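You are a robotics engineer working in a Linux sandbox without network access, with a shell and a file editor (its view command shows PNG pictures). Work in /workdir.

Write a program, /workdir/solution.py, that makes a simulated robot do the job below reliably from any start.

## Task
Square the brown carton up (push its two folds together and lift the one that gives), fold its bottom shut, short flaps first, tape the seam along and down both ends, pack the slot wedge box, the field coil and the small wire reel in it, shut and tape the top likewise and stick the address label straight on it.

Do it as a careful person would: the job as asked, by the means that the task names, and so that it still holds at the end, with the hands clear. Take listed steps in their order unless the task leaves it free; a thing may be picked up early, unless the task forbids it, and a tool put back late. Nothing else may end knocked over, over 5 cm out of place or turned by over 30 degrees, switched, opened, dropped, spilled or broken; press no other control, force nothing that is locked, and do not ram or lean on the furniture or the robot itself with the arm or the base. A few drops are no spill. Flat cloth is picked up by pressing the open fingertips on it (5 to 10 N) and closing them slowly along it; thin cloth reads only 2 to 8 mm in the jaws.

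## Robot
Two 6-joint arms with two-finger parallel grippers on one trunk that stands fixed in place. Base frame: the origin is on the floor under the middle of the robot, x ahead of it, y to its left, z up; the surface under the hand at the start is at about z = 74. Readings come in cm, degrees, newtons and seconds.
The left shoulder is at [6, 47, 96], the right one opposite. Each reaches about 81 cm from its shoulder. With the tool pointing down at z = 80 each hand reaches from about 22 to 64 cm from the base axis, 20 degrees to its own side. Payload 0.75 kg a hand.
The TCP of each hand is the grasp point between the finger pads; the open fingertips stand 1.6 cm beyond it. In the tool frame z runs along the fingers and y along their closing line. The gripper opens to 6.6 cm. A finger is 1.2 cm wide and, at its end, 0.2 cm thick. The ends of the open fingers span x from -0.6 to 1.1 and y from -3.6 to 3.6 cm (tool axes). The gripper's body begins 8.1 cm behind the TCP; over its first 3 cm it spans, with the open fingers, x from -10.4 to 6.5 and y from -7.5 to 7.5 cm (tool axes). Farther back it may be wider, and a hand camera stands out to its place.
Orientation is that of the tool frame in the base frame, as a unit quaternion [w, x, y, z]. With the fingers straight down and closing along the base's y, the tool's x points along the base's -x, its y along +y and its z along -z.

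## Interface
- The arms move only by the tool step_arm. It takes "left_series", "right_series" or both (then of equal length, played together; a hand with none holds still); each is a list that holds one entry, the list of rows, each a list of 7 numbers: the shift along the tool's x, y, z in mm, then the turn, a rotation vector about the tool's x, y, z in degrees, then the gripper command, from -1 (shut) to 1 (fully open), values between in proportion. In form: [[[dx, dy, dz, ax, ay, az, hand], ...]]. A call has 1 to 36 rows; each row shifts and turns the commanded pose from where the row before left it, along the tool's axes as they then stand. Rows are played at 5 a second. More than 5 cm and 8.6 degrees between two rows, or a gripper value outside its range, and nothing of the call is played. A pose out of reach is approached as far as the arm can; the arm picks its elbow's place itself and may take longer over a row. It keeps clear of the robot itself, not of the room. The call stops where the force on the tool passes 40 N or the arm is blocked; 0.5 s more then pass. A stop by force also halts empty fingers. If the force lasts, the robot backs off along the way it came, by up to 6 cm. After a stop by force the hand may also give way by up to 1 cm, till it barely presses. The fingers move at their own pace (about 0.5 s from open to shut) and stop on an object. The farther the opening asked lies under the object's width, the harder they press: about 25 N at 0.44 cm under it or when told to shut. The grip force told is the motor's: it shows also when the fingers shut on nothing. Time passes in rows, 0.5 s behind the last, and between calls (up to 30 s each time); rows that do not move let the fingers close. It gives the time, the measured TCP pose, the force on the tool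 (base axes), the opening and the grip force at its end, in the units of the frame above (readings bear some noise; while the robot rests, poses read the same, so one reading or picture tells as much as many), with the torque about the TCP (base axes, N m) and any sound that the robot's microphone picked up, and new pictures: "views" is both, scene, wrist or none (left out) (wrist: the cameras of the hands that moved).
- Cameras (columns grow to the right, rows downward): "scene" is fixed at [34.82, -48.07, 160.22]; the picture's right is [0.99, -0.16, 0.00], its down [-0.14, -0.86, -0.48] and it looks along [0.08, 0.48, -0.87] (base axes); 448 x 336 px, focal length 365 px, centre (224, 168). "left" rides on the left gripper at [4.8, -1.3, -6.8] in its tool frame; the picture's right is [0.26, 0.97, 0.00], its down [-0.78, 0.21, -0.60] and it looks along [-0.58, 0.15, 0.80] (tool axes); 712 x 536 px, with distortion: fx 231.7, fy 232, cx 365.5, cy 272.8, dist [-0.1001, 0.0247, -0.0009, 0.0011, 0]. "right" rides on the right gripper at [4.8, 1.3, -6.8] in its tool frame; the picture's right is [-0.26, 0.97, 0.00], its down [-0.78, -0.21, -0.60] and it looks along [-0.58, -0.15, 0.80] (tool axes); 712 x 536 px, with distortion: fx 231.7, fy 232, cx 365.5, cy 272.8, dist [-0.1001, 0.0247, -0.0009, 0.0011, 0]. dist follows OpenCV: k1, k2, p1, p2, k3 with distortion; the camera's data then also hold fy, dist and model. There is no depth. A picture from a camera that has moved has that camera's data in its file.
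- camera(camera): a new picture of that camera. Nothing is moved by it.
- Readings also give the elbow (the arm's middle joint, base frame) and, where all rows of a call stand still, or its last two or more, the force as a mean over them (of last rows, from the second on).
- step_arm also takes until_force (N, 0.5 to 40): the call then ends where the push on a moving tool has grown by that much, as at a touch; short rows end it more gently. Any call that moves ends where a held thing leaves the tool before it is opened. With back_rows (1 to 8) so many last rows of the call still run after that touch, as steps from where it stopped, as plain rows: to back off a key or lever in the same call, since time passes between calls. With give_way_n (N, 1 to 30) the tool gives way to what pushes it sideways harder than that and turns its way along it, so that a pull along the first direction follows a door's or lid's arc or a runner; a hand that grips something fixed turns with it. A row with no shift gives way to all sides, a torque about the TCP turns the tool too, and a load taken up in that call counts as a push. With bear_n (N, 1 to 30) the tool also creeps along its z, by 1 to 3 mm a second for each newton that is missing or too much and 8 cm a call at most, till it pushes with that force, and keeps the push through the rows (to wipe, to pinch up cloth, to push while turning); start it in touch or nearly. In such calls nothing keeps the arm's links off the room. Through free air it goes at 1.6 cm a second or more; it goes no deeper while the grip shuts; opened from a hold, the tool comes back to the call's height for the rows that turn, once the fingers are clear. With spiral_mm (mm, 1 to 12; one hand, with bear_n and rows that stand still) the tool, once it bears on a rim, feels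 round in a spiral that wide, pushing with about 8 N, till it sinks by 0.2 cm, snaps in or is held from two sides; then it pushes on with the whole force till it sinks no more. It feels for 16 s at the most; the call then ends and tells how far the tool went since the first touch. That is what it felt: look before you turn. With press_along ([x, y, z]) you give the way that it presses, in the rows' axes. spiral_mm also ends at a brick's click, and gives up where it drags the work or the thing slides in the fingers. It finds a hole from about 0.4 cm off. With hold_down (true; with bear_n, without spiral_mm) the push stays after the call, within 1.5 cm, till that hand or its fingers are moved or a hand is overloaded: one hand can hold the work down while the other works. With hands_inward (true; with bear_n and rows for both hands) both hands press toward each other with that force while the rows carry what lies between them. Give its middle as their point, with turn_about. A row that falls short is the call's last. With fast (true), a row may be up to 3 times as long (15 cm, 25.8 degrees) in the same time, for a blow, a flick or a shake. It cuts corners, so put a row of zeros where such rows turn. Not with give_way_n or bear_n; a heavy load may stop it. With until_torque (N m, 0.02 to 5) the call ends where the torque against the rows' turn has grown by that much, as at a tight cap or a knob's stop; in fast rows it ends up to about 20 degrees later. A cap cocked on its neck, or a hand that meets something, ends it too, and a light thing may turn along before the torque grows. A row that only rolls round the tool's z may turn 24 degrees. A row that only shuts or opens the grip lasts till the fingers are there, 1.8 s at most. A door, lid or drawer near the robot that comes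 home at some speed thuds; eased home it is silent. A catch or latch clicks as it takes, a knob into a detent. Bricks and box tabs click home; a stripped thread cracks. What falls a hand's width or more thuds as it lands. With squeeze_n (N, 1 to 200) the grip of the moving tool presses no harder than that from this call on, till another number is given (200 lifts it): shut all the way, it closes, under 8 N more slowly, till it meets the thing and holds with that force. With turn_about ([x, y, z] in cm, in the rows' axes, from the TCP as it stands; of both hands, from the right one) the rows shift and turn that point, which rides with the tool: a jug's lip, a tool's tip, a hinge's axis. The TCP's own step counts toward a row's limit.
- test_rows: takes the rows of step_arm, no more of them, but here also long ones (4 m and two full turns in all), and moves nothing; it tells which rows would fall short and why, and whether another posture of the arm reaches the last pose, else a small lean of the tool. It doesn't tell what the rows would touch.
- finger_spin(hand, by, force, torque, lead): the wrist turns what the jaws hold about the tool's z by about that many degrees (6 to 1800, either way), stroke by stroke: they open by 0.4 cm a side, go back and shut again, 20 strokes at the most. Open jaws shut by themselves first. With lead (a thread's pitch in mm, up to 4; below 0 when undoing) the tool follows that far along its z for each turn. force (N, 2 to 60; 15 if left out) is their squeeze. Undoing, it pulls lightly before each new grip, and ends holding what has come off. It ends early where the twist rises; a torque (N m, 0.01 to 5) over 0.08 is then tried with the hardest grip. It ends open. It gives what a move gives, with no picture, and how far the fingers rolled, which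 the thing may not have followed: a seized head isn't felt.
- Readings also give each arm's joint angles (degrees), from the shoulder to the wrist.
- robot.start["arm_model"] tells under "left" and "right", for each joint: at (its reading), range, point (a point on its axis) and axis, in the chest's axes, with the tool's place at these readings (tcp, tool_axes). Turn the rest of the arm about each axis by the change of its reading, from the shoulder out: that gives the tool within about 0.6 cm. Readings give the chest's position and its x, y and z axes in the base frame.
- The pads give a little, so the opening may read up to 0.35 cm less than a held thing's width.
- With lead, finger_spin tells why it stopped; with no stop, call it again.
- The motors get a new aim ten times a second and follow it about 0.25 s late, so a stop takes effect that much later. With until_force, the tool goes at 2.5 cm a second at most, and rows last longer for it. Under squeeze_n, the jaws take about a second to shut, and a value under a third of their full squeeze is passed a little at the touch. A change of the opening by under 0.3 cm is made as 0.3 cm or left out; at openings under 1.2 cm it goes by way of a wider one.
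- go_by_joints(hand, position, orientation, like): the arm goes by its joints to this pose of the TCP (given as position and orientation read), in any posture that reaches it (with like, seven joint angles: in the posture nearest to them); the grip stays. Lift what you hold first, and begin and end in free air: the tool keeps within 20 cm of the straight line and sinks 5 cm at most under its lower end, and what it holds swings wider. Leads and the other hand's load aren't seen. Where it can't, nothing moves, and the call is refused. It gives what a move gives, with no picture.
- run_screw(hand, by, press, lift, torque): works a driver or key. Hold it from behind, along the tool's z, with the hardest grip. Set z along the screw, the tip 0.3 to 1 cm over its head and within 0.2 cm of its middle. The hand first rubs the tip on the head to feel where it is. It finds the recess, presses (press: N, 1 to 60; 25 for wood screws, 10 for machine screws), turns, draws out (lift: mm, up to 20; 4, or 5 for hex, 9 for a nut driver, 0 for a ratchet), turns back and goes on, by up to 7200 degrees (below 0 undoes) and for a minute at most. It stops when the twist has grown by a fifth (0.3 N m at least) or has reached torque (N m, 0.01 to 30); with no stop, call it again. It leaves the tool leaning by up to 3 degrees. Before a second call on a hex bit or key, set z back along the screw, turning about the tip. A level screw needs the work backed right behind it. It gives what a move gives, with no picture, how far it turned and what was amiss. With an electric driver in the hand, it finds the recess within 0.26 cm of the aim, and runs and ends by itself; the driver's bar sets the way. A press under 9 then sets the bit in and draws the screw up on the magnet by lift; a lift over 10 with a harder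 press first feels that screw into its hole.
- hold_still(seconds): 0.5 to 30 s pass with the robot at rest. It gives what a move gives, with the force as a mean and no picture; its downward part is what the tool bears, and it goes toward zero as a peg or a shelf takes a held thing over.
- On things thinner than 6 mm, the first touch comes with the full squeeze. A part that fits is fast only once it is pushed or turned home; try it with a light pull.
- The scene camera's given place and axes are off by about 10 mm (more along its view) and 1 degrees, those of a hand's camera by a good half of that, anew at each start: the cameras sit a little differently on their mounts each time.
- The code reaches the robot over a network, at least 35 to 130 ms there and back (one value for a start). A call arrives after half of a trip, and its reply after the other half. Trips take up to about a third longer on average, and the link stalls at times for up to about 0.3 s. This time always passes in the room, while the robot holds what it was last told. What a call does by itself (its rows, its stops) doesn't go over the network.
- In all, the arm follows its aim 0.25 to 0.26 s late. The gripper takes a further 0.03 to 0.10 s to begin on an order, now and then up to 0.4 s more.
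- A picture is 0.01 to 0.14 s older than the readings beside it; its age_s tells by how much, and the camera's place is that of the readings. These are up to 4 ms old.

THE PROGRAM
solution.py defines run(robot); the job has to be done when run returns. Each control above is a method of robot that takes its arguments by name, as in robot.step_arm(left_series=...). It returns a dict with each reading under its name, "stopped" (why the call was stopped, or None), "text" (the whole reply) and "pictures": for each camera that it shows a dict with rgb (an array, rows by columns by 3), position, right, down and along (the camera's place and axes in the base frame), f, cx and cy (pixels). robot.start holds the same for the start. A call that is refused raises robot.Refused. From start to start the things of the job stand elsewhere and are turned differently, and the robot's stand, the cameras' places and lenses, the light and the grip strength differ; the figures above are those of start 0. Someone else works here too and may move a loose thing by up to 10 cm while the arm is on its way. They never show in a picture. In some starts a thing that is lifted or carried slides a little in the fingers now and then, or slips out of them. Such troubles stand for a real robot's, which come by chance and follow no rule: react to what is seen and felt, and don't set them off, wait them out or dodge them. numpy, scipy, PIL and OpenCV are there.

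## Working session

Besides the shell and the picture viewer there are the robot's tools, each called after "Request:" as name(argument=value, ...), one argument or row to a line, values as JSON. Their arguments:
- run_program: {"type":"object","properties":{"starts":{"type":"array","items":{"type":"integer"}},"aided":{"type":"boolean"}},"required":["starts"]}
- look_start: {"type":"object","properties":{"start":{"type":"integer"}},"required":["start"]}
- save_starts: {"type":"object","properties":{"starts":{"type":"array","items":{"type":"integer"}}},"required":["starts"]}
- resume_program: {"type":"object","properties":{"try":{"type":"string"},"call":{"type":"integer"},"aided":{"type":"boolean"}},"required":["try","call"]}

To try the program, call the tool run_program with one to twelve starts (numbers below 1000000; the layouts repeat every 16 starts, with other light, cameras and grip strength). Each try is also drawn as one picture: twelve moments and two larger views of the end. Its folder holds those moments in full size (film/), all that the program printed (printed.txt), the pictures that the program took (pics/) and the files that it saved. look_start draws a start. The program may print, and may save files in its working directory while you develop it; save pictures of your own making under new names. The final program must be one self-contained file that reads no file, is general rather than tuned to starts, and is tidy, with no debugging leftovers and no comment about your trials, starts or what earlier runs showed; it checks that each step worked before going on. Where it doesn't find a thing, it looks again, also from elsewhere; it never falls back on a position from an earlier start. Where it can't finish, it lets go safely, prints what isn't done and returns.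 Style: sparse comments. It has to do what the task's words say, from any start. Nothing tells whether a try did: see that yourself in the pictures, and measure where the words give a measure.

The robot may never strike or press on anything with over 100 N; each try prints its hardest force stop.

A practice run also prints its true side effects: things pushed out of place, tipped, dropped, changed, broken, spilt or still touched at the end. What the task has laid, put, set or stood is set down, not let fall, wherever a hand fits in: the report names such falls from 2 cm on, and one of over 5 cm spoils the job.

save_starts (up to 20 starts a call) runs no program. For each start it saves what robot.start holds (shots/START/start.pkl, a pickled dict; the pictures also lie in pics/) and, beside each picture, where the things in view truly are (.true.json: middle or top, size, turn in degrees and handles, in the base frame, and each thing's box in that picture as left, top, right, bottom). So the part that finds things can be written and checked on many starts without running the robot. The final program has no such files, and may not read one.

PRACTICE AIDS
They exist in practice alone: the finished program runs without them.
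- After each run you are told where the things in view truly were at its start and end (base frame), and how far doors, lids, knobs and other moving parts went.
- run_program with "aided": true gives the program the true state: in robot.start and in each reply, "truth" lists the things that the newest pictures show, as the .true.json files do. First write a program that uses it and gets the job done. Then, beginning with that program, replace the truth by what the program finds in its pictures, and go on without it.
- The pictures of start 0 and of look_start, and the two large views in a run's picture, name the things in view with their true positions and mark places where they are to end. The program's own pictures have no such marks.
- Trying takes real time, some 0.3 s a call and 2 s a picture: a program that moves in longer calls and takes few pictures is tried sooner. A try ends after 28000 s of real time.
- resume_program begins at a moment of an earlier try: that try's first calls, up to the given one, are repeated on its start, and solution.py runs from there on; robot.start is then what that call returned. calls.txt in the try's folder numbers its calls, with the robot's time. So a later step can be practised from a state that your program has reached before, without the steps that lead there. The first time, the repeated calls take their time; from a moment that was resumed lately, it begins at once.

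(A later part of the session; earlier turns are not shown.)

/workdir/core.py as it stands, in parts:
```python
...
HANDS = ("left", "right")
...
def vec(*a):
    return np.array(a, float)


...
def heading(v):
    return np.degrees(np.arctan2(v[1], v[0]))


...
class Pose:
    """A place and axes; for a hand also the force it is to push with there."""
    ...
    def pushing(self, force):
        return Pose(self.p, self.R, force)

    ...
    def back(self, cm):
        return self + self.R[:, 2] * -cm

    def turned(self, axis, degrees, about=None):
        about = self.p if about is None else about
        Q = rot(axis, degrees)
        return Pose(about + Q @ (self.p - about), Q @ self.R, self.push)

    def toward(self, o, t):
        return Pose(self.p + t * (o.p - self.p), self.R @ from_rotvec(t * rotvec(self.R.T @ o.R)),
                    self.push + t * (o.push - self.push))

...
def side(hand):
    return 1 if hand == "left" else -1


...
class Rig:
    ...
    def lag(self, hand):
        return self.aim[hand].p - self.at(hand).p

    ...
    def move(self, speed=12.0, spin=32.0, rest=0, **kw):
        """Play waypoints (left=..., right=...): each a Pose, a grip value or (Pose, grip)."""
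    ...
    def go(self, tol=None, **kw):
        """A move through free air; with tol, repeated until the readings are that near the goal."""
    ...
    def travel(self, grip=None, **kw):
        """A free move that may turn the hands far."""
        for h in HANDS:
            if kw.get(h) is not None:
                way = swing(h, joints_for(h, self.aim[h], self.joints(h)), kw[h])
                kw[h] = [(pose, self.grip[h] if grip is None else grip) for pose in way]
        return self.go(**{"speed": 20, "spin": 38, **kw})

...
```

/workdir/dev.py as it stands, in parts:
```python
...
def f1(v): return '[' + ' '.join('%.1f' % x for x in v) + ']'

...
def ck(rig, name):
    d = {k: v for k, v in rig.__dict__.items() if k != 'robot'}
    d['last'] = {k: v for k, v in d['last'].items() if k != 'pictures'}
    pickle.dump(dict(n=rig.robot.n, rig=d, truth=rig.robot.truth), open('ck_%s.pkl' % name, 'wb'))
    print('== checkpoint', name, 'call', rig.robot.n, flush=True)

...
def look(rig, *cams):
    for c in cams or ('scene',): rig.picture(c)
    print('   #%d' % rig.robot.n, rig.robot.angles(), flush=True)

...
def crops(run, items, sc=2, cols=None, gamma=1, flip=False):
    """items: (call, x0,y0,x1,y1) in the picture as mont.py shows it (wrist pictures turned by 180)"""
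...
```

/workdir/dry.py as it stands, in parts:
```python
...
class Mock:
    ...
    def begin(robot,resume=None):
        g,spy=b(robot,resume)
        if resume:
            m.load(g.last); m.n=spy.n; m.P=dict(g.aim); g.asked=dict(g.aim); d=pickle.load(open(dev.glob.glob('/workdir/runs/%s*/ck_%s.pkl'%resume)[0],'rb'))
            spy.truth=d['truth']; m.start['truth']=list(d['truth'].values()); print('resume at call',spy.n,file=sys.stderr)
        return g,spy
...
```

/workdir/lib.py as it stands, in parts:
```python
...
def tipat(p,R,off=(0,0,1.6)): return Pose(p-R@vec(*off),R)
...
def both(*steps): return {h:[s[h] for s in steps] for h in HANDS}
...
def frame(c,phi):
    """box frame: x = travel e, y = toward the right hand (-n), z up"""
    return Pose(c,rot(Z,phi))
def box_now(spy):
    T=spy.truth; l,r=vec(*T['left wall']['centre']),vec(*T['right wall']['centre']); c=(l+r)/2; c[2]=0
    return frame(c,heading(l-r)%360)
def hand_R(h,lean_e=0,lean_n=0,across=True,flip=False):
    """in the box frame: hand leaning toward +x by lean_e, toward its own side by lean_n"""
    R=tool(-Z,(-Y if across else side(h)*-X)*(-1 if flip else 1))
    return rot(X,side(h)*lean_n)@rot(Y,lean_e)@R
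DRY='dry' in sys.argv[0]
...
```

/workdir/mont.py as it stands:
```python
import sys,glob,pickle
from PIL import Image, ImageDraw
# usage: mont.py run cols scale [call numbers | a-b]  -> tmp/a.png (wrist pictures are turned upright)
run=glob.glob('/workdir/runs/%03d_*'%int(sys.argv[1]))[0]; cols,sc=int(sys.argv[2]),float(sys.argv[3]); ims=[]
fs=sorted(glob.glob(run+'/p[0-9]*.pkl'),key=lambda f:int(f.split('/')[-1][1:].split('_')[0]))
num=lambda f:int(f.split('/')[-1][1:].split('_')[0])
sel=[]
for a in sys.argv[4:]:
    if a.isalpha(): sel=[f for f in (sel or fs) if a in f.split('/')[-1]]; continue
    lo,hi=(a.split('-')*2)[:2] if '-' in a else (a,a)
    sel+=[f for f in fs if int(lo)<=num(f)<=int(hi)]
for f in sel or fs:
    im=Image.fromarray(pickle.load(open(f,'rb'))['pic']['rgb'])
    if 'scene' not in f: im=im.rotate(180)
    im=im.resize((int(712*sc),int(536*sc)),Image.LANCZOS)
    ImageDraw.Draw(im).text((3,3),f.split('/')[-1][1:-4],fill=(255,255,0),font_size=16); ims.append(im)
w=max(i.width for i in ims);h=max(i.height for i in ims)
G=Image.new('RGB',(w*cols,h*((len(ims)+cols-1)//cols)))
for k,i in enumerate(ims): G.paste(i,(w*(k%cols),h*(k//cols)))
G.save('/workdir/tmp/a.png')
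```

```bash
cd /workdir; cat core.py; cat dry.py
```

```text
import numpy as np
import cv2
from scipy.spatial.transform import Rotation

HANDS = ("left", "right")
X, Y, Z = np.eye(3)
DOWN = np.diag([-1.0, 1.0, -1.0])


class Failed(Exception):
    pass


# ---------------------------------------------------------------- geometry

def vec(*a):
    return np.array(a, float)


def unit(v):
    v = np.asarray(v, float)
    return v / np.linalg.norm(v)


def rot(axis, degrees):
    return Rotation.from_rotvec(unit(axis) * degrees, degrees=True).as_matrix()


def rotvec(R):
    return Rotation.from_matrix(R).as_rotvec(degrees=True)


def from_rotvec(v):
    return Rotation.from_rotvec(v, degrees=True).as_matrix()


def heading(v):
    return np.degrees(np.arctan2(v[1], v[0]))


def wrap(a, period=360.0):
    return (a + period / 2) % period - period / 2


def tool(z, y):
    """Tool axes with the fingers along z, closing as nearly as possible along y."""
    z = unit(z)
    y = unit(y - z * np.dot(y, z))
    return np.column_stack([np.cross(y, z), y, z])


class Pose:
    """A place and axes; for a hand also the force it is to push with there."""

    def __init__(self, p=(0, 0, 0), R=np.eye(3), push=(0, 0, 0)):
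        self.p, self.R, self.push = np.array(p, float), np.array(R, float), np.array(push, float)

    def pushing(self, force):
        return Pose(self.p, self.R, force)

    def __matmul__(self, o):
        if isinstance(o, Pose):
            return Pose(self.p + self.R @ o.p, self.R @ o.R)
        return self.p + np.asarray(o, float) @ self.R.T

    def __add__(self, shift):
        return Pose(self.p + shift, self.R, self.push)

    def __sub__(self, shift):
        return Pose(self.p - shift, self.R, self.push)

    def inv(self):
        return Pose(-self.R.T @ self.p, self.R.T)

    def back(self, cm):
        return self + self.R[:, 2] * -cm

    def turned(self, axis, degrees, about=None):
        about = self.p if about is None else about
        Q = rot(axis, degrees)
        return Pose(about + Q @ (self.p - about), Q @ self.R, self.push)

    def toward(self, o, t):
        return Pose(self.p + t * (o.p - self.p), self.R @ from_rotvec(t * rotvec(self.R.T @ o.R)),
                    self.push + t * (o.push - self.push))

    def gap(self, o):
        return np.linalg.norm(o.p - self.p), np.linalg.norm(rotvec(self.R.T @ o.R))


# ---------------------------------------------------------------- arms

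UPPER, UPPER_BEND, FORE, HAND_LEN = 30.59, 11.2, 30.0, 20.0
LIMITS = np.array([[-175, 175], [-104, 70], [2, 178], [-175, 175], [-105, 126], [-175, 175]], float)


def side(hand):
    return 1 if hand == "left" else -1


def shoulder(hand):
    return vec(6, 47 * side(hand), 96)


def joints_for(hand, pose, near=None):
    """Joint angles that reach the pose: those next to `near`, else with the wrist bent the usual way."""
    s = -side(hand)
    w = pose.p - HAND_LEN * pose.R[:, 2] - shoulder(hand)
    d = np.linalg.norm(w)
    if d > UPPER + FORE - 0.05:
        return None
    az = heading(w)
    slope = np.degrees(np.arctan2(np.hypot(w[0], w[1]), w[2]))
    a = np.degrees(np.arccos(np.clip((UPPER ** 2 + d * d - FORE ** 2) / (2 * UPPER * d), -1, 1)))
    b = np.degrees(np.arccos(np.clip((FORE ** 2 + d * d - UPPER ** 2) / (2 * FORE * d), -1, 1)))
    q2 = slope - a - UPPER_BEND
    M = (rot(Z, az) @ rot(Y, slope + b)).T @ pose.R
    bend = np.degrees(np.arccos(np.clip(M[2, 2], -1, 1)))
    r1, r2 = heading(M[:, 2]), np.degrees(np.arctan2(M[2, 1], -M[2, 0]))
    both = [vec(s * az, q2, slope + b - q2, wrap(s * r1 + k), m * bend, wrap(s * r2 + k))
            for k, m in ((0, 1), (180, -1))]
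    if near is None:
        return both[0]
    for q in both:
        q[[3, 5]] = near[[3, 5]] + wrap(q[[3, 5]] - near[[3, 5]])
    return min(both, key=lambda q: np.abs(q - near)[3:].sum())


def arm_frames(hand, q):
    """Tool pose, and each joint's axis and a point on it."""
    s = -side(hand)
    R1 = rot(Z, s * q[0])
    elbow = shoulder(hand) + UPPER * (R1 @ rot(Y, q[1] + UPPER_BEND))[:, 2]
    R3 = R1 @ rot(Y, q[1] + q[2])
    wrist = elbow + FORE * R3[:, 2]
    R5 = R3 @ rot(Z, s * q[3]) @ rot(Y, q[4])
    axes = np.array([s * Z, R1[:, 1], R1[:, 1], s * R3[:, 2], R5[:, 1], s * R5[:, 2]])
    points = np.array([shoulder(hand), shoulder(hand), elbow, wrist, wrist, wrist])
    return Pose(wrist + HAND_LEN * R5[:, 2], R5 @ rot(Z, s * q[5])), axes, points


def joint_room(q):
    return -99.0 if q is None else float(np.minimum(q - LIMITS[:, 0], LIMITS[:, 1] - q).min())


def swing(hand, q0, goal):
    """Poses from the joints q0 to the goal: the TCP goes straight while the wrist joints turn evenly."""
    q1 = joints_for(hand, goal)
    if joint_room(q1) < 0:
        raise Failed(f"the {hand} hand cannot reach {np.round(goal.p)}")
    p0, way = arm_frames(hand, q0)[0].p, []
    for t in np.linspace(0, 1, 13)[1:-1]:
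        q = q0 + t * (q1 - q0)
        for _ in range(6):
            pose, axes, points = arm_frames(hand, q)
            J = np.radians(np.cross(axes[:3], pose.p - points[:3]).T)
            q[:3] += np.linalg.solve(J.T @ J + 0.003 * np.eye(3), J.T @ (p0 + t * (goal.p - p0) - pose.p))
            q[2] = max(q[2], 22)
        way.append(arm_frames(hand, q)[0])
    return way + [goal]


def grip_for(width):
    return float(np.clip(width / 3.3 - 1, -1, 1))


STICTION = vec(0.17, 0.62, 0.45, 0.17, 0.15, 0.13)
SAG = vec(0, 0.020, 0.023, 0.04, 0.035, 0.03)
GIVE = vec(0.787, 0.2, 0.2, 0.743, 0.35, 1.5) / 100


def command_for(hand, q, drift, push=(0, 0, 0), load=None):
    """The pose to ask for so that the soft joints, moving the ways in `drift`, come to rest at q."""
    pose, axes, points = arm_frames(hand, q)
    lever = np.einsum("ij,ij->i", axes, np.cross(pose @ vec(-1.5, 0, -11) - points, -Z))
    torque = np.einsum("ij,ij->i", axes, np.cross(pose @ vec(0, 0, 1.6) - points, push))
    if load is not None:
        torque += np.einsum("ij,ij->i", axes, np.cross(pose @ load[1] - points, load[0] * Z))
    return arm_frames(hand, q + STICTION * drift - SAG * lever + GIVE * torque)[0]


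class Rig:
    """Turns wanted poses (aim) into rows, making up for the joints' sag and friction."""

    def __init__(self, robot):
        self.robot = robot
        self.last = robot.start
        self.grip = {h: 1.0 for h in HANDS}
        self.drift = {h: np.zeros(6) for h in HANDS}
        self.load = {h: None for h in HANDS}
        self.aim = {h: self.at(h) for h in HANDS}
        self.asked = {h: command_for(h, self.joints(h), 0) for h in HANDS}

    def at(self, hand):
        w, x, y, z = self.last[hand + "_orientation"]
        return Pose(self.last[hand + "_position"], Rotation.from_quat([x, y, z, w]).as_matrix())

    def joints(self, hand):
        return np.delete(np.array(self.last[hand + "_joint angles"], float), 2)

    def width(self, hand):
        return self.last[hand + "_gripper_width"]

    def force(self, hand):
        return np.array(self.last[hand + "_wrist_force"], float)

    def lag(self, hand):
        return self.aim[hand].p - self.at(hand).p

    def call(self, name, **kw):
        self.last = getattr(self.robot, name)(**kw)
        return self.last

    def move(self, speed=12.0, spin=32.0, rest=0, **kw):
        """Play waypoints (left=..., right=...): each a Pose, a grip value or (Pose, grip)."""
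        ways = {h: kw.pop(h) for h in HANDS if h in kw}
        ways = {h: w if isinstance(w, list) else [w] for h, w in ways.items() if w is not None}
        now = {h: (self.aim[h], self.grip[h]) for h in ways}
        steps = {h: [] for h in ways}
        for i in range(max(map(len, ways.values()))):
            goal, n = {}, 1
            for h, w in ways.items():
                item = w[min(i, len(w) - 1)]
                if isinstance(item, Pose):
                    item = (item, now[h][1])
                elif not isinstance(item, tuple):
                    item = (now[h][0], item)
                goal[h] = item
                cm, deg = now[h][0].gap(item[0])
                newtons = np.linalg.norm(item[0].push - now[h][0].push)
                n = max(n, int(np.ceil(max(cm * 5 / speed, deg * 5 / spin, newtons / 5) - 1e-6)))
            for h in ways:
                steps[h] += [(now[h][0].toward(goal[h][0], (k + 1) / n), goal[h][1]) for k in range(n)]
            now = goal
        rows = {h: self.compensate(h, steps[h] + [now[h]] * rest) for h in ways}
        total = len(next(iter(rows.values())))
        size = int(np.ceil(total / np.ceil(total / 36)))
        for i in range(0, total, size):
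            if not self.play({h: r[i:i + size] for h, r in rows.items()}, **kw):
                return False
        return True

    def compensate(self, hand, steps):
        q = joints_for(hand, self.aim[hand], self.joints(hand))
        q = self.joints(hand) if q is None else q
        drift, asked, out = self.drift[hand], self.asked[hand], []
        for pose, grip in steps:
            new = joints_for(hand, pose, q)
            if joint_room(new) < 0:
                raise Failed(f"the {hand} hand cannot reach {np.round(pose.p)}")
            drift = np.clip(drift + (new - q) / 0.12, -1, 1)
            q, want = new, command_for(hand, new, drift, pose.push, self.load[hand])
            cm, deg = asked.gap(want)
            asked = asked.toward(want, 1 / max(1, cm / 4.95, deg / 8.5))
            out.append((asked, grip, pose, drift))
        return out

    def play(self, rows, **kw):
        for h, chunk in rows.items():
            poses = [self.asked[h]] + [row[0] for row in chunk]
            shifts = [a.inv() @ b for a, b in zip(poses, poses[1:])]
            kw[h + "_series"] = [[[float(v) for v in (*(10 * d.p), *rotvec(d.R), row[1])]
                                  for d, row in zip(shifts, chunk)]]
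        reply = self.call("step_arm", views="none", **kw)
        cut = bool(reply["stopped"]) or "commanded pose" in reply["text"] or "out of reach" in reply["text"]
        for h, chunk in rows.items():
            self.asked[h], self.grip[h], self.aim[h], self.drift[h] = chunk[-1]
            if cut:
                self.aim[h] = self.at(h)
                self.asked[h] = command_for(h, self.joints(h), self.drift[h], load=self.load[h])
        return not cut

    def learn(self, *hands, gain=0.8):
        """In free air: take what is left of the error into the idea of the commanded pose."""
        for h in hands:
            q = joints_for(h, self.at(h), self.joints(h))
            if q is not None:
                self.asked[h] = self.asked[h].toward(command_for(h, q, self.drift[h], load=self.load[h]), gain)
                self.aim[h] = self.at(h)

    def go(self, tol=None, **kw):
        """A move through free air; with tol, repeated until the readings are that near the goal."""
        hands = [h for h in HANDS if kw.get(h) is not None]
        done = self.move(**kw)
        goals = {h: self.aim[h] for h in hands}
        self.learn(*hands)
        for _ in range(3 if tol and done else 0):
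            off = {h: g for h, g in goals.items()
                   if self.at(h).gap(g)[0] > tol or self.at(h).gap(g)[1] > 5 * tol}
            if not off:
                break
            self.move(**off)
            self.learn(*off)
        return done

    def travel(self, grip=None, **kw):
        """A free move that may turn the hands far."""
        for h in HANDS:
            if kw.get(h) is not None:
                way = swing(h, joints_for(h, self.aim[h], self.joints(h)), kw[h])
                kw[h] = [(pose, self.grip[h] if grip is None else grip) for pose in way]
        return self.go(**{"speed": 20, "spin": 38, **kw})

    def picture(self, camera):
        return View(self.robot.camera(camera=camera)["pictures"][camera])


# ---------------------------------------------------------------- cameras

class View:
    """One picture with its lens and place."""

    def __init__(self, pic):
        self.rgb = np.asarray(pic["rgb"])
        U, _, V = np.linalg.svd(np.column_stack([pic["right"], pic["down"], pic["along"]]))
        self.pose = Pose(pic["position"], U @ V)
        self.K = np.array([[pic["f"], 0, pic["cx"]], [0, pic.get("fy", pic["f"]), pic["cy"]], [0, 0, 1.0]])
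        self.dist = np.array(pic.get("dist", np.zeros(5)), float)

    def project(self, points):
        c = self.pose.inv() @ points
        depth = np.maximum(c[..., 2], 1e-3)
        x, y = c[..., 0] / depth, c[..., 1] / depth
        k1, k2, p1, p2, k3 = self.dist
        r = np.minimum(x * x + y * y, 9.0)
        s = 1 + r * (k1 + r * (k2 + r * k3))
        xd = x * s + 2 * p1 * x * y + p2 * (r + 2 * x * x)
        yd = y * s + p1 * (r + 2 * y * y) + 2 * p2 * x * y
        return np.stack([self.K[0, 2] + self.K[0, 0] * xd, self.K[1, 2] + self.K[1, 1] * yd], -1)

    def rays(self, pixels):
        pixels = np.asarray(pixels, float)
        xy = cv2.undistortPointsIter(pixels.reshape(-1, 1, 2), self.K, self.dist, None, None,
                                     (cv2.TERM_CRITERIA_COUNT, 25, 0)).reshape(-1, 2)
        d = np.column_stack([xy, np.ones(len(xy))]) @ self.pose.R.T
        return (d / np.linalg.norm(d, axis=1, keepdims=True)).reshape(pixels.shape[:-1] + (3,))

    def on_level(self, pixels, z):
        d = self.rays(pixels)
        return self.pose.p + d * ((z - self.pose.p[2]) / d[..., 2:])

    def sample(self, points, image=None):
        uv = np.clip(self.project(points), -1e4, 1e4).astype(np.float32)
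        return cv2.remap(self.rgb if image is None else image, uv[..., 0], uv[..., 1], cv2.INTER_LINEAR)
"""Offline dry run of exp.py on ideal kinematics: python3 dry.py START"""
import sys, os, json, pickle, io, contextlib, traceback
sys.path.insert(0,'/workdir')
import dev, core
from core import *
class Mock:
    class Refused(Exception): pass
    def __init__(s,i):
        s.start=pickle.load(open(f'/workdir/shots/{i}/start.pkl','rb')); T={}
        for c in ('scene','left','right'):
            for t in json.load(open(f'/workdir/shots/{i}/pics/000_{c}.true.json'))['things']: T[t['name']]=t
        s.start['truth']=list(T.values()); s.r=dict(s.start); s.r['text']=''; s.pics=s.r.pop('pictures'); s.n=0; s.rows=0
        s.load(s.start)
    def load(s,r):
        s.r.update({k:v for k,v in r.items() if k not in('pictures','text')}); s.P={};s.q={}
        for h in HANDS:
            w,x,y,z=r[h+'_orientation']; s.P[h]=Pose(r[h+'_position'],Rotation.from_quat([x,y,z,w]).as_matrix()); s.q[h]=np.delete(r[h+'_joint angles'],2)
    def out(s):
        s.n+=1; s.r['stopped']=None
        for h in HANDS:
            x,y,z,w=Rotation.from_matrix(s.P[h].R).as_quat(); s.r[h+'_position']=list(s.P[h].p); s.r[h+'_orientation']=[w,x,y,z]; s.r[h+'_joint angles']=list(np.insert(s.q[h],2,0))
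        return dict(s.r)
    def step_arm(s,**kw):
        for h in HANDS:
            worst=(99,); jump=0
            for row in kw.get(h+'_series',[[]])[0]:
                assert np.linalg.norm(row[:3])<=50.01 and np.linalg.norm(row[3:6])<=8.6
                s.P[h]=s.P[h]@Pose(vec(*row[:3])/10,from_rotvec(row[3:6])); q=joints_for(h,s.P[h],s.q[h]); m=joint_room(q)
                if m<worst[0]: worst=(m,s.P[h].p,q)
                if q is not None: jump=max(jump,abs(q-s.q[h]).max()); s.q[h]=q
                s.r[h+'_gripper_width']=3.3*(row[6]+1)
            if worst[0]<4 or jump>22 or s.q[h][1]<-12: print('DRY call',s.n+1,h,'room/pos/q',*worst,'jump %.0f'%jump,file=sys.stderr)
        s.rows+=max(len(kw.get(h+'_series',[[]])[0]) for h in HANDS)
        return s.out()
    def go_by_joints(s,hand,position,orientation,like=None):
        w,x,y,z=orientation; s.P[hand]=Pose(position,Rotation.from_quat([x,y,z,w]).as_matrix())
        q=joints_for(hand,s.P[hand],s.q[hand] if like is None else np.delete(like,2))
        if joint_room(q)<3: print('DRY jump',hand,q,file=sys.stderr)
        if q is not None: s.q[hand]=q
        return s.out()
    def hold_still(s,**kw): return s.out()
    def test_rows(s,**kw): return s.out()
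    def camera(s,camera): s.n+=1; return dict(text='',pictures={camera:s.pics[camera]},truth=s.start['truth'])
if __name__=='__main__':
    os.makedirs('/workdir/tmp/dry',exist_ok=True); os.chdir('/workdir/tmp/dry')
    core.STICTION*=0; core.SAG*=0
    m=Mock(int(sys.argv[1])); b=dev.begin
    def begin(robot,resume=None):
        g,spy=b(robot,resume)
        if resume:
            m.load(g.last); m.n=spy.n; m.P=dict(g.aim); g.asked=dict(g.aim); d=pickle.load(open(dev.glob.glob('/workdir/runs/%s*/ck_%s.pkl'%resume)[0],'rb'))
            spy.truth=d['truth']; m.start['truth']=list(d['truth'].values()); print('resume at call',spy.n,file=sys.stderr)
        return g,spy
    dev.begin=begin
    import exp
    with contextlib.redirect_stdout(io.StringIO() if len(sys.argv)<3 else sys.stdout): exp.run(m)
    print('dry ok: calls',m.n,'rows',m.rows)
```

Request:
resume_program(
  try="036_start8",
  call=122,
  aided=true,
)

```text
start 8: the program ran to its end; ended at 170 s after 26 calls; force stops 0; side effects: none; picture: runs/038_start8/film.png
truly, at the start (base frame, cm): brown carton middle [46.4, 6.7, 74.2], turned -86.0 degrees; slot wedge box middle [42.7, 32.4, 76.1], turned -86.0 degrees; brown carton inside top [42.0, 6.4, 81.8], turned -86.0 degrees; field coil middle [51.3, 37.8, 76.2], turned -86.0 degrees; small wire reel middle [52.0, 28.0, 76.5], turned -86.0 degrees; address label middle [35.3, -33.2, 81.5], turned -82.0 degrees; packing board middle [47.5, 32.7, 74.3], turned -86.0 degrees; brown carton back bottom flap middle [38.6, -8.8, 75.1], turned to 0.0 degrees (shut 90.0, open 0.0); brown carton back wall middle [47.5, -8.2, 75.1], turned to 178.0 degrees (shut 90.0, open 0.0); brown carton front bottom flap middle [37.6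, 6.1, 74.2], turned to 0.0 degrees (shut 90.0, open 0.0); brown carton left bottom flap middle [37.8, 9.2, 74.8], turned to 0.0 degrees (shut 90.0, open 0.0); brown carton left wall middle [46.2, 9.8, 74.8], turned to 2.0 degrees (shut 90.0, open 0.0); label feeder middle [38.6, -32.7, 77.7], turned -82.0 degrees; brown carton back top flap middle [56.4, -7.6, 75.1], turned to 0.0 degrees (shut 90.0, open 0.0); brown carton left top flap middle [54.7, 10.4, 74.8], turned to 0.0 degrees (shut 90.0, open 0.0); brown carton front top flap middle [55.3, 7.4, 74.2], turned to 0.0 degrees (shut 90.0, open 0.0)
truly, at the end (base frame, cm): brown carton middle [29.8, -13.2, 86.6], turned -29.0 degrees; slot wedge box middle [44.6, 35.0, 76.1], turned -96.0 degrees; brown carton inside top [33.5, -6.5, 91.1], turned -29.0 degrees; field coil middle [54.0, 38.8, 76.2], turned -96.0 degrees; address label middle [35.3, -33.2, 81.5], turned -82.0 degrees; brown carton front bottom flap middle [30.8, -11.3, 94.9], turned to 34.6 degrees (shut 90.0, open 0.0); brown carton back bottom flap middle [37.6, -0.1, 95.5], turned to 1.6 degrees (shut 90.0, open 0.0); brown carton right bottom flap middle [39.9, -9.8, 91.0], turned to 95.5 degrees (shut 90.0, open 0.0); brown carton left bottom flap middle [27.6, -3.5, 91.0], turned to 95.5 degrees (shut 90.0, open 0.0); brown carton back wall middle [37.7, 0.0, 86.6], turned to 92.6 degrees (shut 90.0, open 0.0); brown carton right wall middle [43.1, -11.7, 86.6], turned to 87.4 degrees (shut 90.0, open 0.0); brown carton left wall middle [24.4, -1.5, 86.6], turned to 87.4 degrees (shut 90.0, open 0.0); brown carton front top flap middle [29.8, -13.1, 77.8], turned to 1.3 degrees (shut 90.0, open 0.0); brown carton back top flap middle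 [37.7, 0.0, 77.8], turned to -0.6 degrees (shut 90.0, open 0.0); brown carton right top flap middle [43.1, -11.7, 78.2], turned to 1.0 degrees (shut 90.0, open 0.0); brown carton left top flap middle [24.4, -1.5, 78.2], turned to 0.4 degrees (shut 90.0, open 0.0)
truly, parts that move: brown carton back bottom flap turns from 90 (shut) to 0 (open) degrees: 0 at the start, 0 to 13.7 on the way, 1.6 at the end; brown carton back wall turns from 90 (shut) to 0 (open) degrees: 178 at the start, 92.3 to 178 on the way, 92.6 at the end; brown carton front bottom flap turns from 90 (shut) to 0 (open) degrees: 0 at the start, 0 to 53.4 on the way, 34.6 at the end; brown carton left bottom flap turns from 90 (shut) to 0 (open) degrees: 0 at the start, 0 to 98.8 on the way, 95.5 at the end; brown carton left wall turns from 90 (shut) to 0 (open) degrees: 2 at the start, 2 to 87.7 on the way, 87.4 at the end; brown carton back top flap turns from 90 (shut) to 0 (open) degrees: 0 at the start, -1.2 to 0.9 on the way, -0.6 at the end; brown carton left top flap turns from 90 (shut) to 0 (open) degrees: 0 at the start, 0 to 0.4 on the way, 0.4 at the end; brown carton front top flap turns from 90 (shut) to 0 (open) degrees: 0 at the start, -0.5 to 2 on the way, 1.3 at the end
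2 -0 10] w0.2
#128 mv t=153.1 | L[35.7 6.8 97.6] F[4 -5 3] w3.9 | R[37.4 -9.9 97.8] F[1 1 5] w3.9
#129 mv t=154.2 | L[35.6 6.8 104.1] F[1 -2 -4] w3.9 | R[37.3 -9.8 103.8] F[-13 -14 -7] w3.9
   #130 baw=92.4 frbf=1.3 lebf=89.8 lew=87.6 ribf=89.2 ritf=1 riw=87.6 | carton [33.4 -8.0 86.6] yaw -25 tilt 90
== checkpoint a call 130
[36.9 -1.1  0. ] 155.46755759956858
#131 mv t=159.7 | L[41.4 9.1 103.7] F[1 -1 3] w6.6 | R[32.3 -11.1 103.9] F[8 9 2] w6.6
#132 mv t=160.8 | L[41.4 9.0 98.8] F[0 -1 5] w6.6 | R[32.2 -11.0 98.7] F[2 2 5] w6.6
#133 mv t=161.8 | L[40.8 7.2 98.5] F[-10 9 -1] w6.6 | R[33.1 -9.2 98.5] F[-7 -10 -3] w6.6
   #134 babf=2.3 baw=92.6 frbf=3.7 lebf=89.8 lew=87.4 ribf=89.2 riw=87.4 | carton [33.3 -7.8 86.6] yaw -26 tilt 90
      [0.1 0.2 -0.0] [-0.0 0.0 0.2]
#135 mv t=162.9 | L[41.0 6.2 98.3] F[-7 16 0] w6.6 | R[33.9 -7.6 98.5] F[-9 -14 -1] w6.6
   #136 babf=13.7 baw=92.6 frbf=20.7 lebf=89.8 lew=87.4 ribf=89.2 ritf=1 riw=87.4 | carton [33.3 -7.6 86.6] yaw -26 tilt 90
      [0.7 1.3 0.1] [0.0 -0.1 0.0]
#137 mv t=163.9 | L[40.6 4.9 97.4] F[-6 14 0] w6.6 | R[34.5 -6.0 97.2] F[-8 -13 -1] w6.6
   #138 babf=13.1 baw=92.6 frbf=53.4 frtf=2 lebf=89.7 lew=87.4 ribf=89.1 riw=87.4 | carton [32.2 -9.1 86.6] yaw -28 tilt 90
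      [0.9 1.8 0.2] [-0.1 -0.3 0.5]
#139 mv t=164.9 | L[38.1 2.2 95.8] F[2 -0 5] w6.6 | R[35.2 -4.7 96.0] F[-6 -9 -0] w6.6
   #140 babf=1.6 batf=-1.2 baw=92.5 frbf=35.9 frtf=2 lebf=89.6 lew=87.4 ribf=88.9 riw=87.5 | carton [29.9 -13.0 86.6] yaw -28 tilt 90
      [-0.2 -0.3 0.5] [0.0 -0.2 0.4]
#141 mv t=165.9 | L[38.2 1.9 94.4] F[2 3 5] w6.6 | R[35.7 -4.3 94.5] F[-8 -13 1] w6.6
   #142 babf=1.6 batf=-1.1 baw=92.6 frbf=34.5 lebf=89.6 lew=87.4 ribf=88.9 ritf=1 riw=87.4 | carton [29.8 -13.3 86.6] yaw -29 tilt 90
      [-0.1 0.2 0.6] [0.3 -0.3 0.5]
#143 mv t=166.9 | L[38.5 2.2 92.5] F[2 2 5] w6.6 | R[35.9 -4.2 92.7] F[1 -2 7] w6.6
   #144 babf=1.6 baw=92.6 frbf=38.3 frtf=1.4 lebf=98.8 lew=87.4 ribf=96.6 ritf=1 riw=87.4 | carton [29.8 -13.2 86.6] yaw -29 tilt 90
      [0.1 0.9 1.0] [0.4 -0.5 0.9]
#145 mv t=168.5 | L[38.9 4.2 98.3] F[1 -1 -7] w6.6 | R[34.1 -6.9 98.8] F[8 12 -2] w6.6
   #146 babf=1.6 baw=92.6 frbf=34.6 frtf=1.3 lebf=95.5 lew=87.4 ribf=95.5 riw=87.4 | carton [29.8 -13.2 86.6] yaw -29 tilt 90
#147 mv t=169.7 | L[39.0 9.1 102.3] F[13 -9 1] w6.6 | R[34.2 -12.0 102.8] F[8 10 1] w6.6
   #148 babf=1.6 baw=92.6 frbf=34.6 frtf=1.3 lebf=95.5 lew=87.4 ribf=95.5 ritf=1 riw=87.4 | carton [29.8 -13.2 86.6] yaw -29 tilt 90
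== checkpoint b call 148
```

```bash
cd /workdir; python3 - <<EOF
from dev import *
crops(38,[(n,130,60,330,240) for n in (130,134,136,138,140,142)],sc=2.4,cols=3)
EOF
grep -n "lebf" runs/036_start8/printed.txt | tail -8; head -20 runs/038_start8/printed.txt
```

```text
17:   #126 baw=92.6 frbf=1.4 lebf=96 lew=87.4 ribf=96.8 ritf=1 riw=87.4 | carton [33.9 -10.7 86.6] yaw -37 tilt 90
20:   #128 babf=4.1 baw=92.6 frbf=3.6 lebf=96 lew=87.4 ribf=96.6 riw=87.4 | carton [39.6 -12.2 86.6] yaw -15 tilt 90
23:   #130 babf=13.2 baw=92.6 frbf=9.7 lebf=96 lew=87.4 ribf=96.6 riw=87.4 | carton [41.0 -11.3 86.6] yaw -11 tilt 90
26:   #132 babf=23.3 baw=92.6 frbf=9.5 frtf=-1.8 lebf=96 lew=87.4 ribf=96.6 riw=87.4 | carton [41.8 -10.4 86.6] yaw -9 tilt 90
29:   #134 babf=42.7 baw=92.6 frbf=7.6 frtf=-1.2 lebf=93.5 lew=87.4 ribf=91 ritf=1 riw=87.4 | carton [42.2 -9.8 86.6] yaw -5 tilt 90
32:   #136 babf=61.4 baw=91.8 frbf=7.8 frtf=-1.4 lebf=89.9 lew=88.2 ribf=89.3 riw=88.2 | carton [42.2 -9.4 86.6] yaw -4 tilt 90
35:   #138 babf=79.7 baw=91 frbf=7.9 frtf=-1.4 lebf=89.8 lew=89 ribf=89.3 riw=89 | carton [42.1 -9.3 86.6] yaw -3 tilt 90
39:   #142 babf=90.3 baw=90.5 frbf=1.2 lebf=95.7 lew=89.5 ribf=90.3 riw=89.5 | carton [41.9 -9.1 86.6] yaw -2 tilt 90
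#123 mv t=146.1 | L[40.0 3.5 103.9] F[-11 14 -8] w4.0 | R[37.3 -13.2 103.3] F[13 12 4] w4.0
#124 mv t=147.8 | L[39.9 3.4 97.4] F[6 -8 2] w4.0 | R[37.1 -13.1 98.1] F[3 2 6] w4.0
#125 mv t=148.5 | L[40.1 3.5 97.8] F[2 -2 -6] w4.0
#126 mv t=149.9 | L[40.1 3.5 98.0] F[5 -6 0] w0.2 | R[37.1 -13.1 98.0] F[-2 -1 5] w0.2
#127 mv t=151.7 | L[36.1 7.0 97.8] F[7 -9 7] w0.2 | R[37.4 -9.9 98.1] F[2 -0 10] w0.2
#128 mv t=153.1 | L[35.7 6.8 97.6] F[4 -5 3] w3.9 | R[37.4 -9.9 97.8] F[1 1 5] w3.9
#129 mv t=154.2 | L[35.6 6.8 104.1] F[1 -2 -4] w3.9 | R[37.3 -9.8 103.8] F[-13 -14 -7] w3.9
   #130 baw=92.4 frbf=1.3 lebf=89.8 lew=87.6 ribf=89.2 ritf=1 riw=87.6 | carton [33.4 -8.0 86.6] yaw -25 tilt 90
== checkpoint a call 130
[36.9 -1.1  0. ] 155.46755759956858
#131 mv t=159.7 | L[41.4 9.1 103.7] F[1 -1 3] w6.6 | R[32.3 -11.1 103.9] F[8 9 2] w6.6
#132 mv t=160.8 | L[41.4 9.0 98.8] F[0 -1 5] w6.6 | R[32.2 -11.0 98.7] F[2 2 5] w6.6
#133 mv t=161.8 | L[40.8 7.2 98.5] F[-10 9 -1] w6.6 | R[33.1 -9.2 98.5] F[-7 -10 -3] w6.6
   #134 babf=2.3 baw=92.6 frbf=3.7 lebf=89.8 lew=87.4 ribf=89.2 riw=87.4 | carton [33.3 -7.8 86.6] yaw -26 tilt 90
      [0.1 0.2 -0.0] [-0.0 0.0 0.2]
#135 mv t=162.9 | L[41.0 6.2 98.3] F[-7 16 0] w6.6 | R[33.9 -7.6 98.5] F[-9 -14 -1] w6.6
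   #136 babf=13.7 baw=92.6 frbf=20.7 lebf=89.8 lew=87.4 ribf=89.2 ritf=1 riw=87.4 | carton [33.3 -7.6 86.6] yaw -26 tilt 90
      [0.7 1.3 0.1] [0.0 -0.1 0.0]
#137 mv t=163.9 | L[40.6 4.9 97.4] F[-6 14 0] w6.6 | R[34.5 -6.0 97.2] F[-8 -13 -1] w6.6
   #138 babf=13.1 baw=92.6 frbf=53.4 frtf=2 lebf=89.7 lew=87.4 ribf=89.1 riw=87.4 | carton [32.2 -9.1 86.6] yaw -28 tilt 90
```

View /workdir/tmp/a.png

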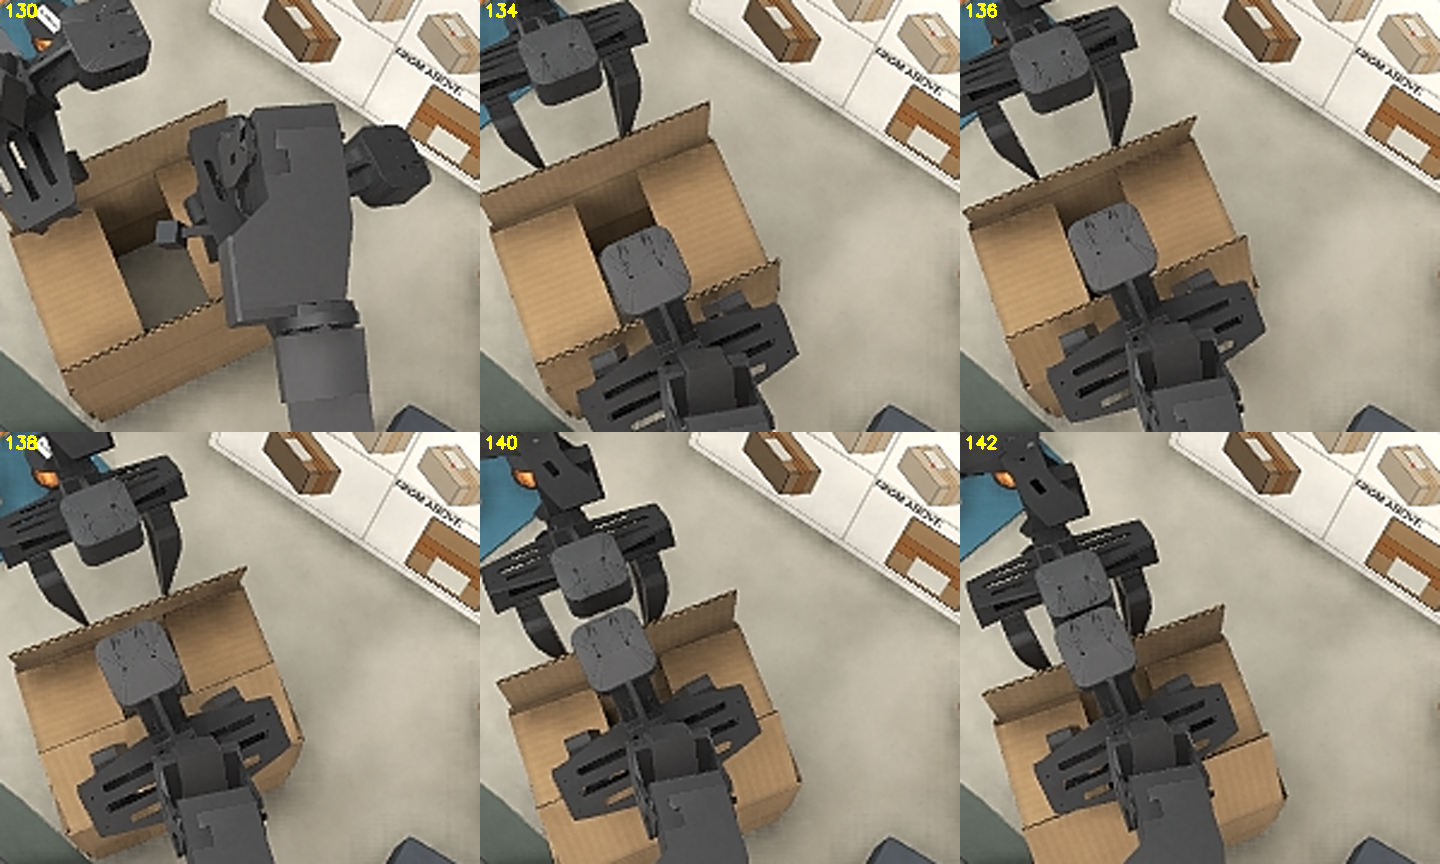

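```bash
cd /workdir
cat > exp.py <<EOF
from lib import *
def run(robot):
    g,spy=begin(robot,('036','a'))
    B=box_now(spy)
    def pin(B,z): return {h:B@Pose((side(h)*2.5,-side(h)*7.4,z),hand_R(h,side(h)*15,0)) for h in HANDS}
    g.travel(grip=.2,**pin(B,103.5)); g.go(tol=.3,**pin(B,97.8),speed=7)
    g.move(left=-1.,right=-1.,rest=3)
    T=frame((36.5,-1.5,0),157)
    g.move(speed=8,spin=20,**both(pin(B,98.8),*[pin(B.toward(T,t),98.8) for t in (.5,1)],pin(T,97.8)))
    hinge=T@vec(0,-7.4,91.7)
    g.move(left=g.aim['left'].turned(T.R[:,0],12,hinge).pushing(-4*Z),right=.2,rest=2); g.go(right=pin(T,104)['right']); look(g)
    ck(g,'a')
    B=T if DRY else box_now(spy); print(B.p,heading(B.R[:,0]))
    def A(h,ang,r=5.6,out=0,e=0):
        a=np.radians(ang); F=4*min(1,ang/20)+(3 if ang>85 else 0)
        n=vec(0,side(h)*np.cos(a),-np.sin(a)); p=vec(e,-side(h)*(7.4-r*np.sin(a)),91.7+r*np.cos(a))-(.6+out)*n
        return (B@tipat(p,hand_R(h,0,40 if h=='left' else 35,across=False))).pushing(B.R@n*F)
    h='right'
    g.travel(grip=1.,right=A(h,0,out=2,e=1)+5*Z)
    g.go(right=A(h,0,out=2,e=1))
    for a in (20,45,70,90):
        g.move(speed=7,right=[A(h,a-10,e=1,r=5),A(h,a,e=1,r=5)]); look(g); print('     ',f1(B.R.T@g.lag('left')),f1(B.R.T@g.lag('right')))
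    h='left'
    g.move(left=(g.aim[h].pushing(0*Z),.2),rest=2); g.go(left=g.aim[h].back(6)); look(g)
    g.travel(grip=1.,left=A(h,0,out=2,e=1)+5*Z)
    g.go(left=A(h,0,out=2,e=1))
    for a in (20,45,70,90):
        g.move(speed=7,left=[A(h,a-10,e=1,r=5),A(h,a,e=1,r=5)]); look(g); print('     ',f1(B.R.T@g.lag('left')),f1(B.R.T@g.lag('right')))
    g.go(speed=8,**{h:[A(h,70,out=.5,e=1,r=5),A(h,45,out=2.5,e=1,r=5).pushing(0*Z)] for h in HANDS}); look(g)
    g.go(**{h:g.aim[h]+vec(0,side(h)*5,4) for h in HANDS}); look(g)
    ck(g,'b')
EOF
python3 dry.py 8
```

```text
dry ok: calls 156 rows 124resume at call 122
```

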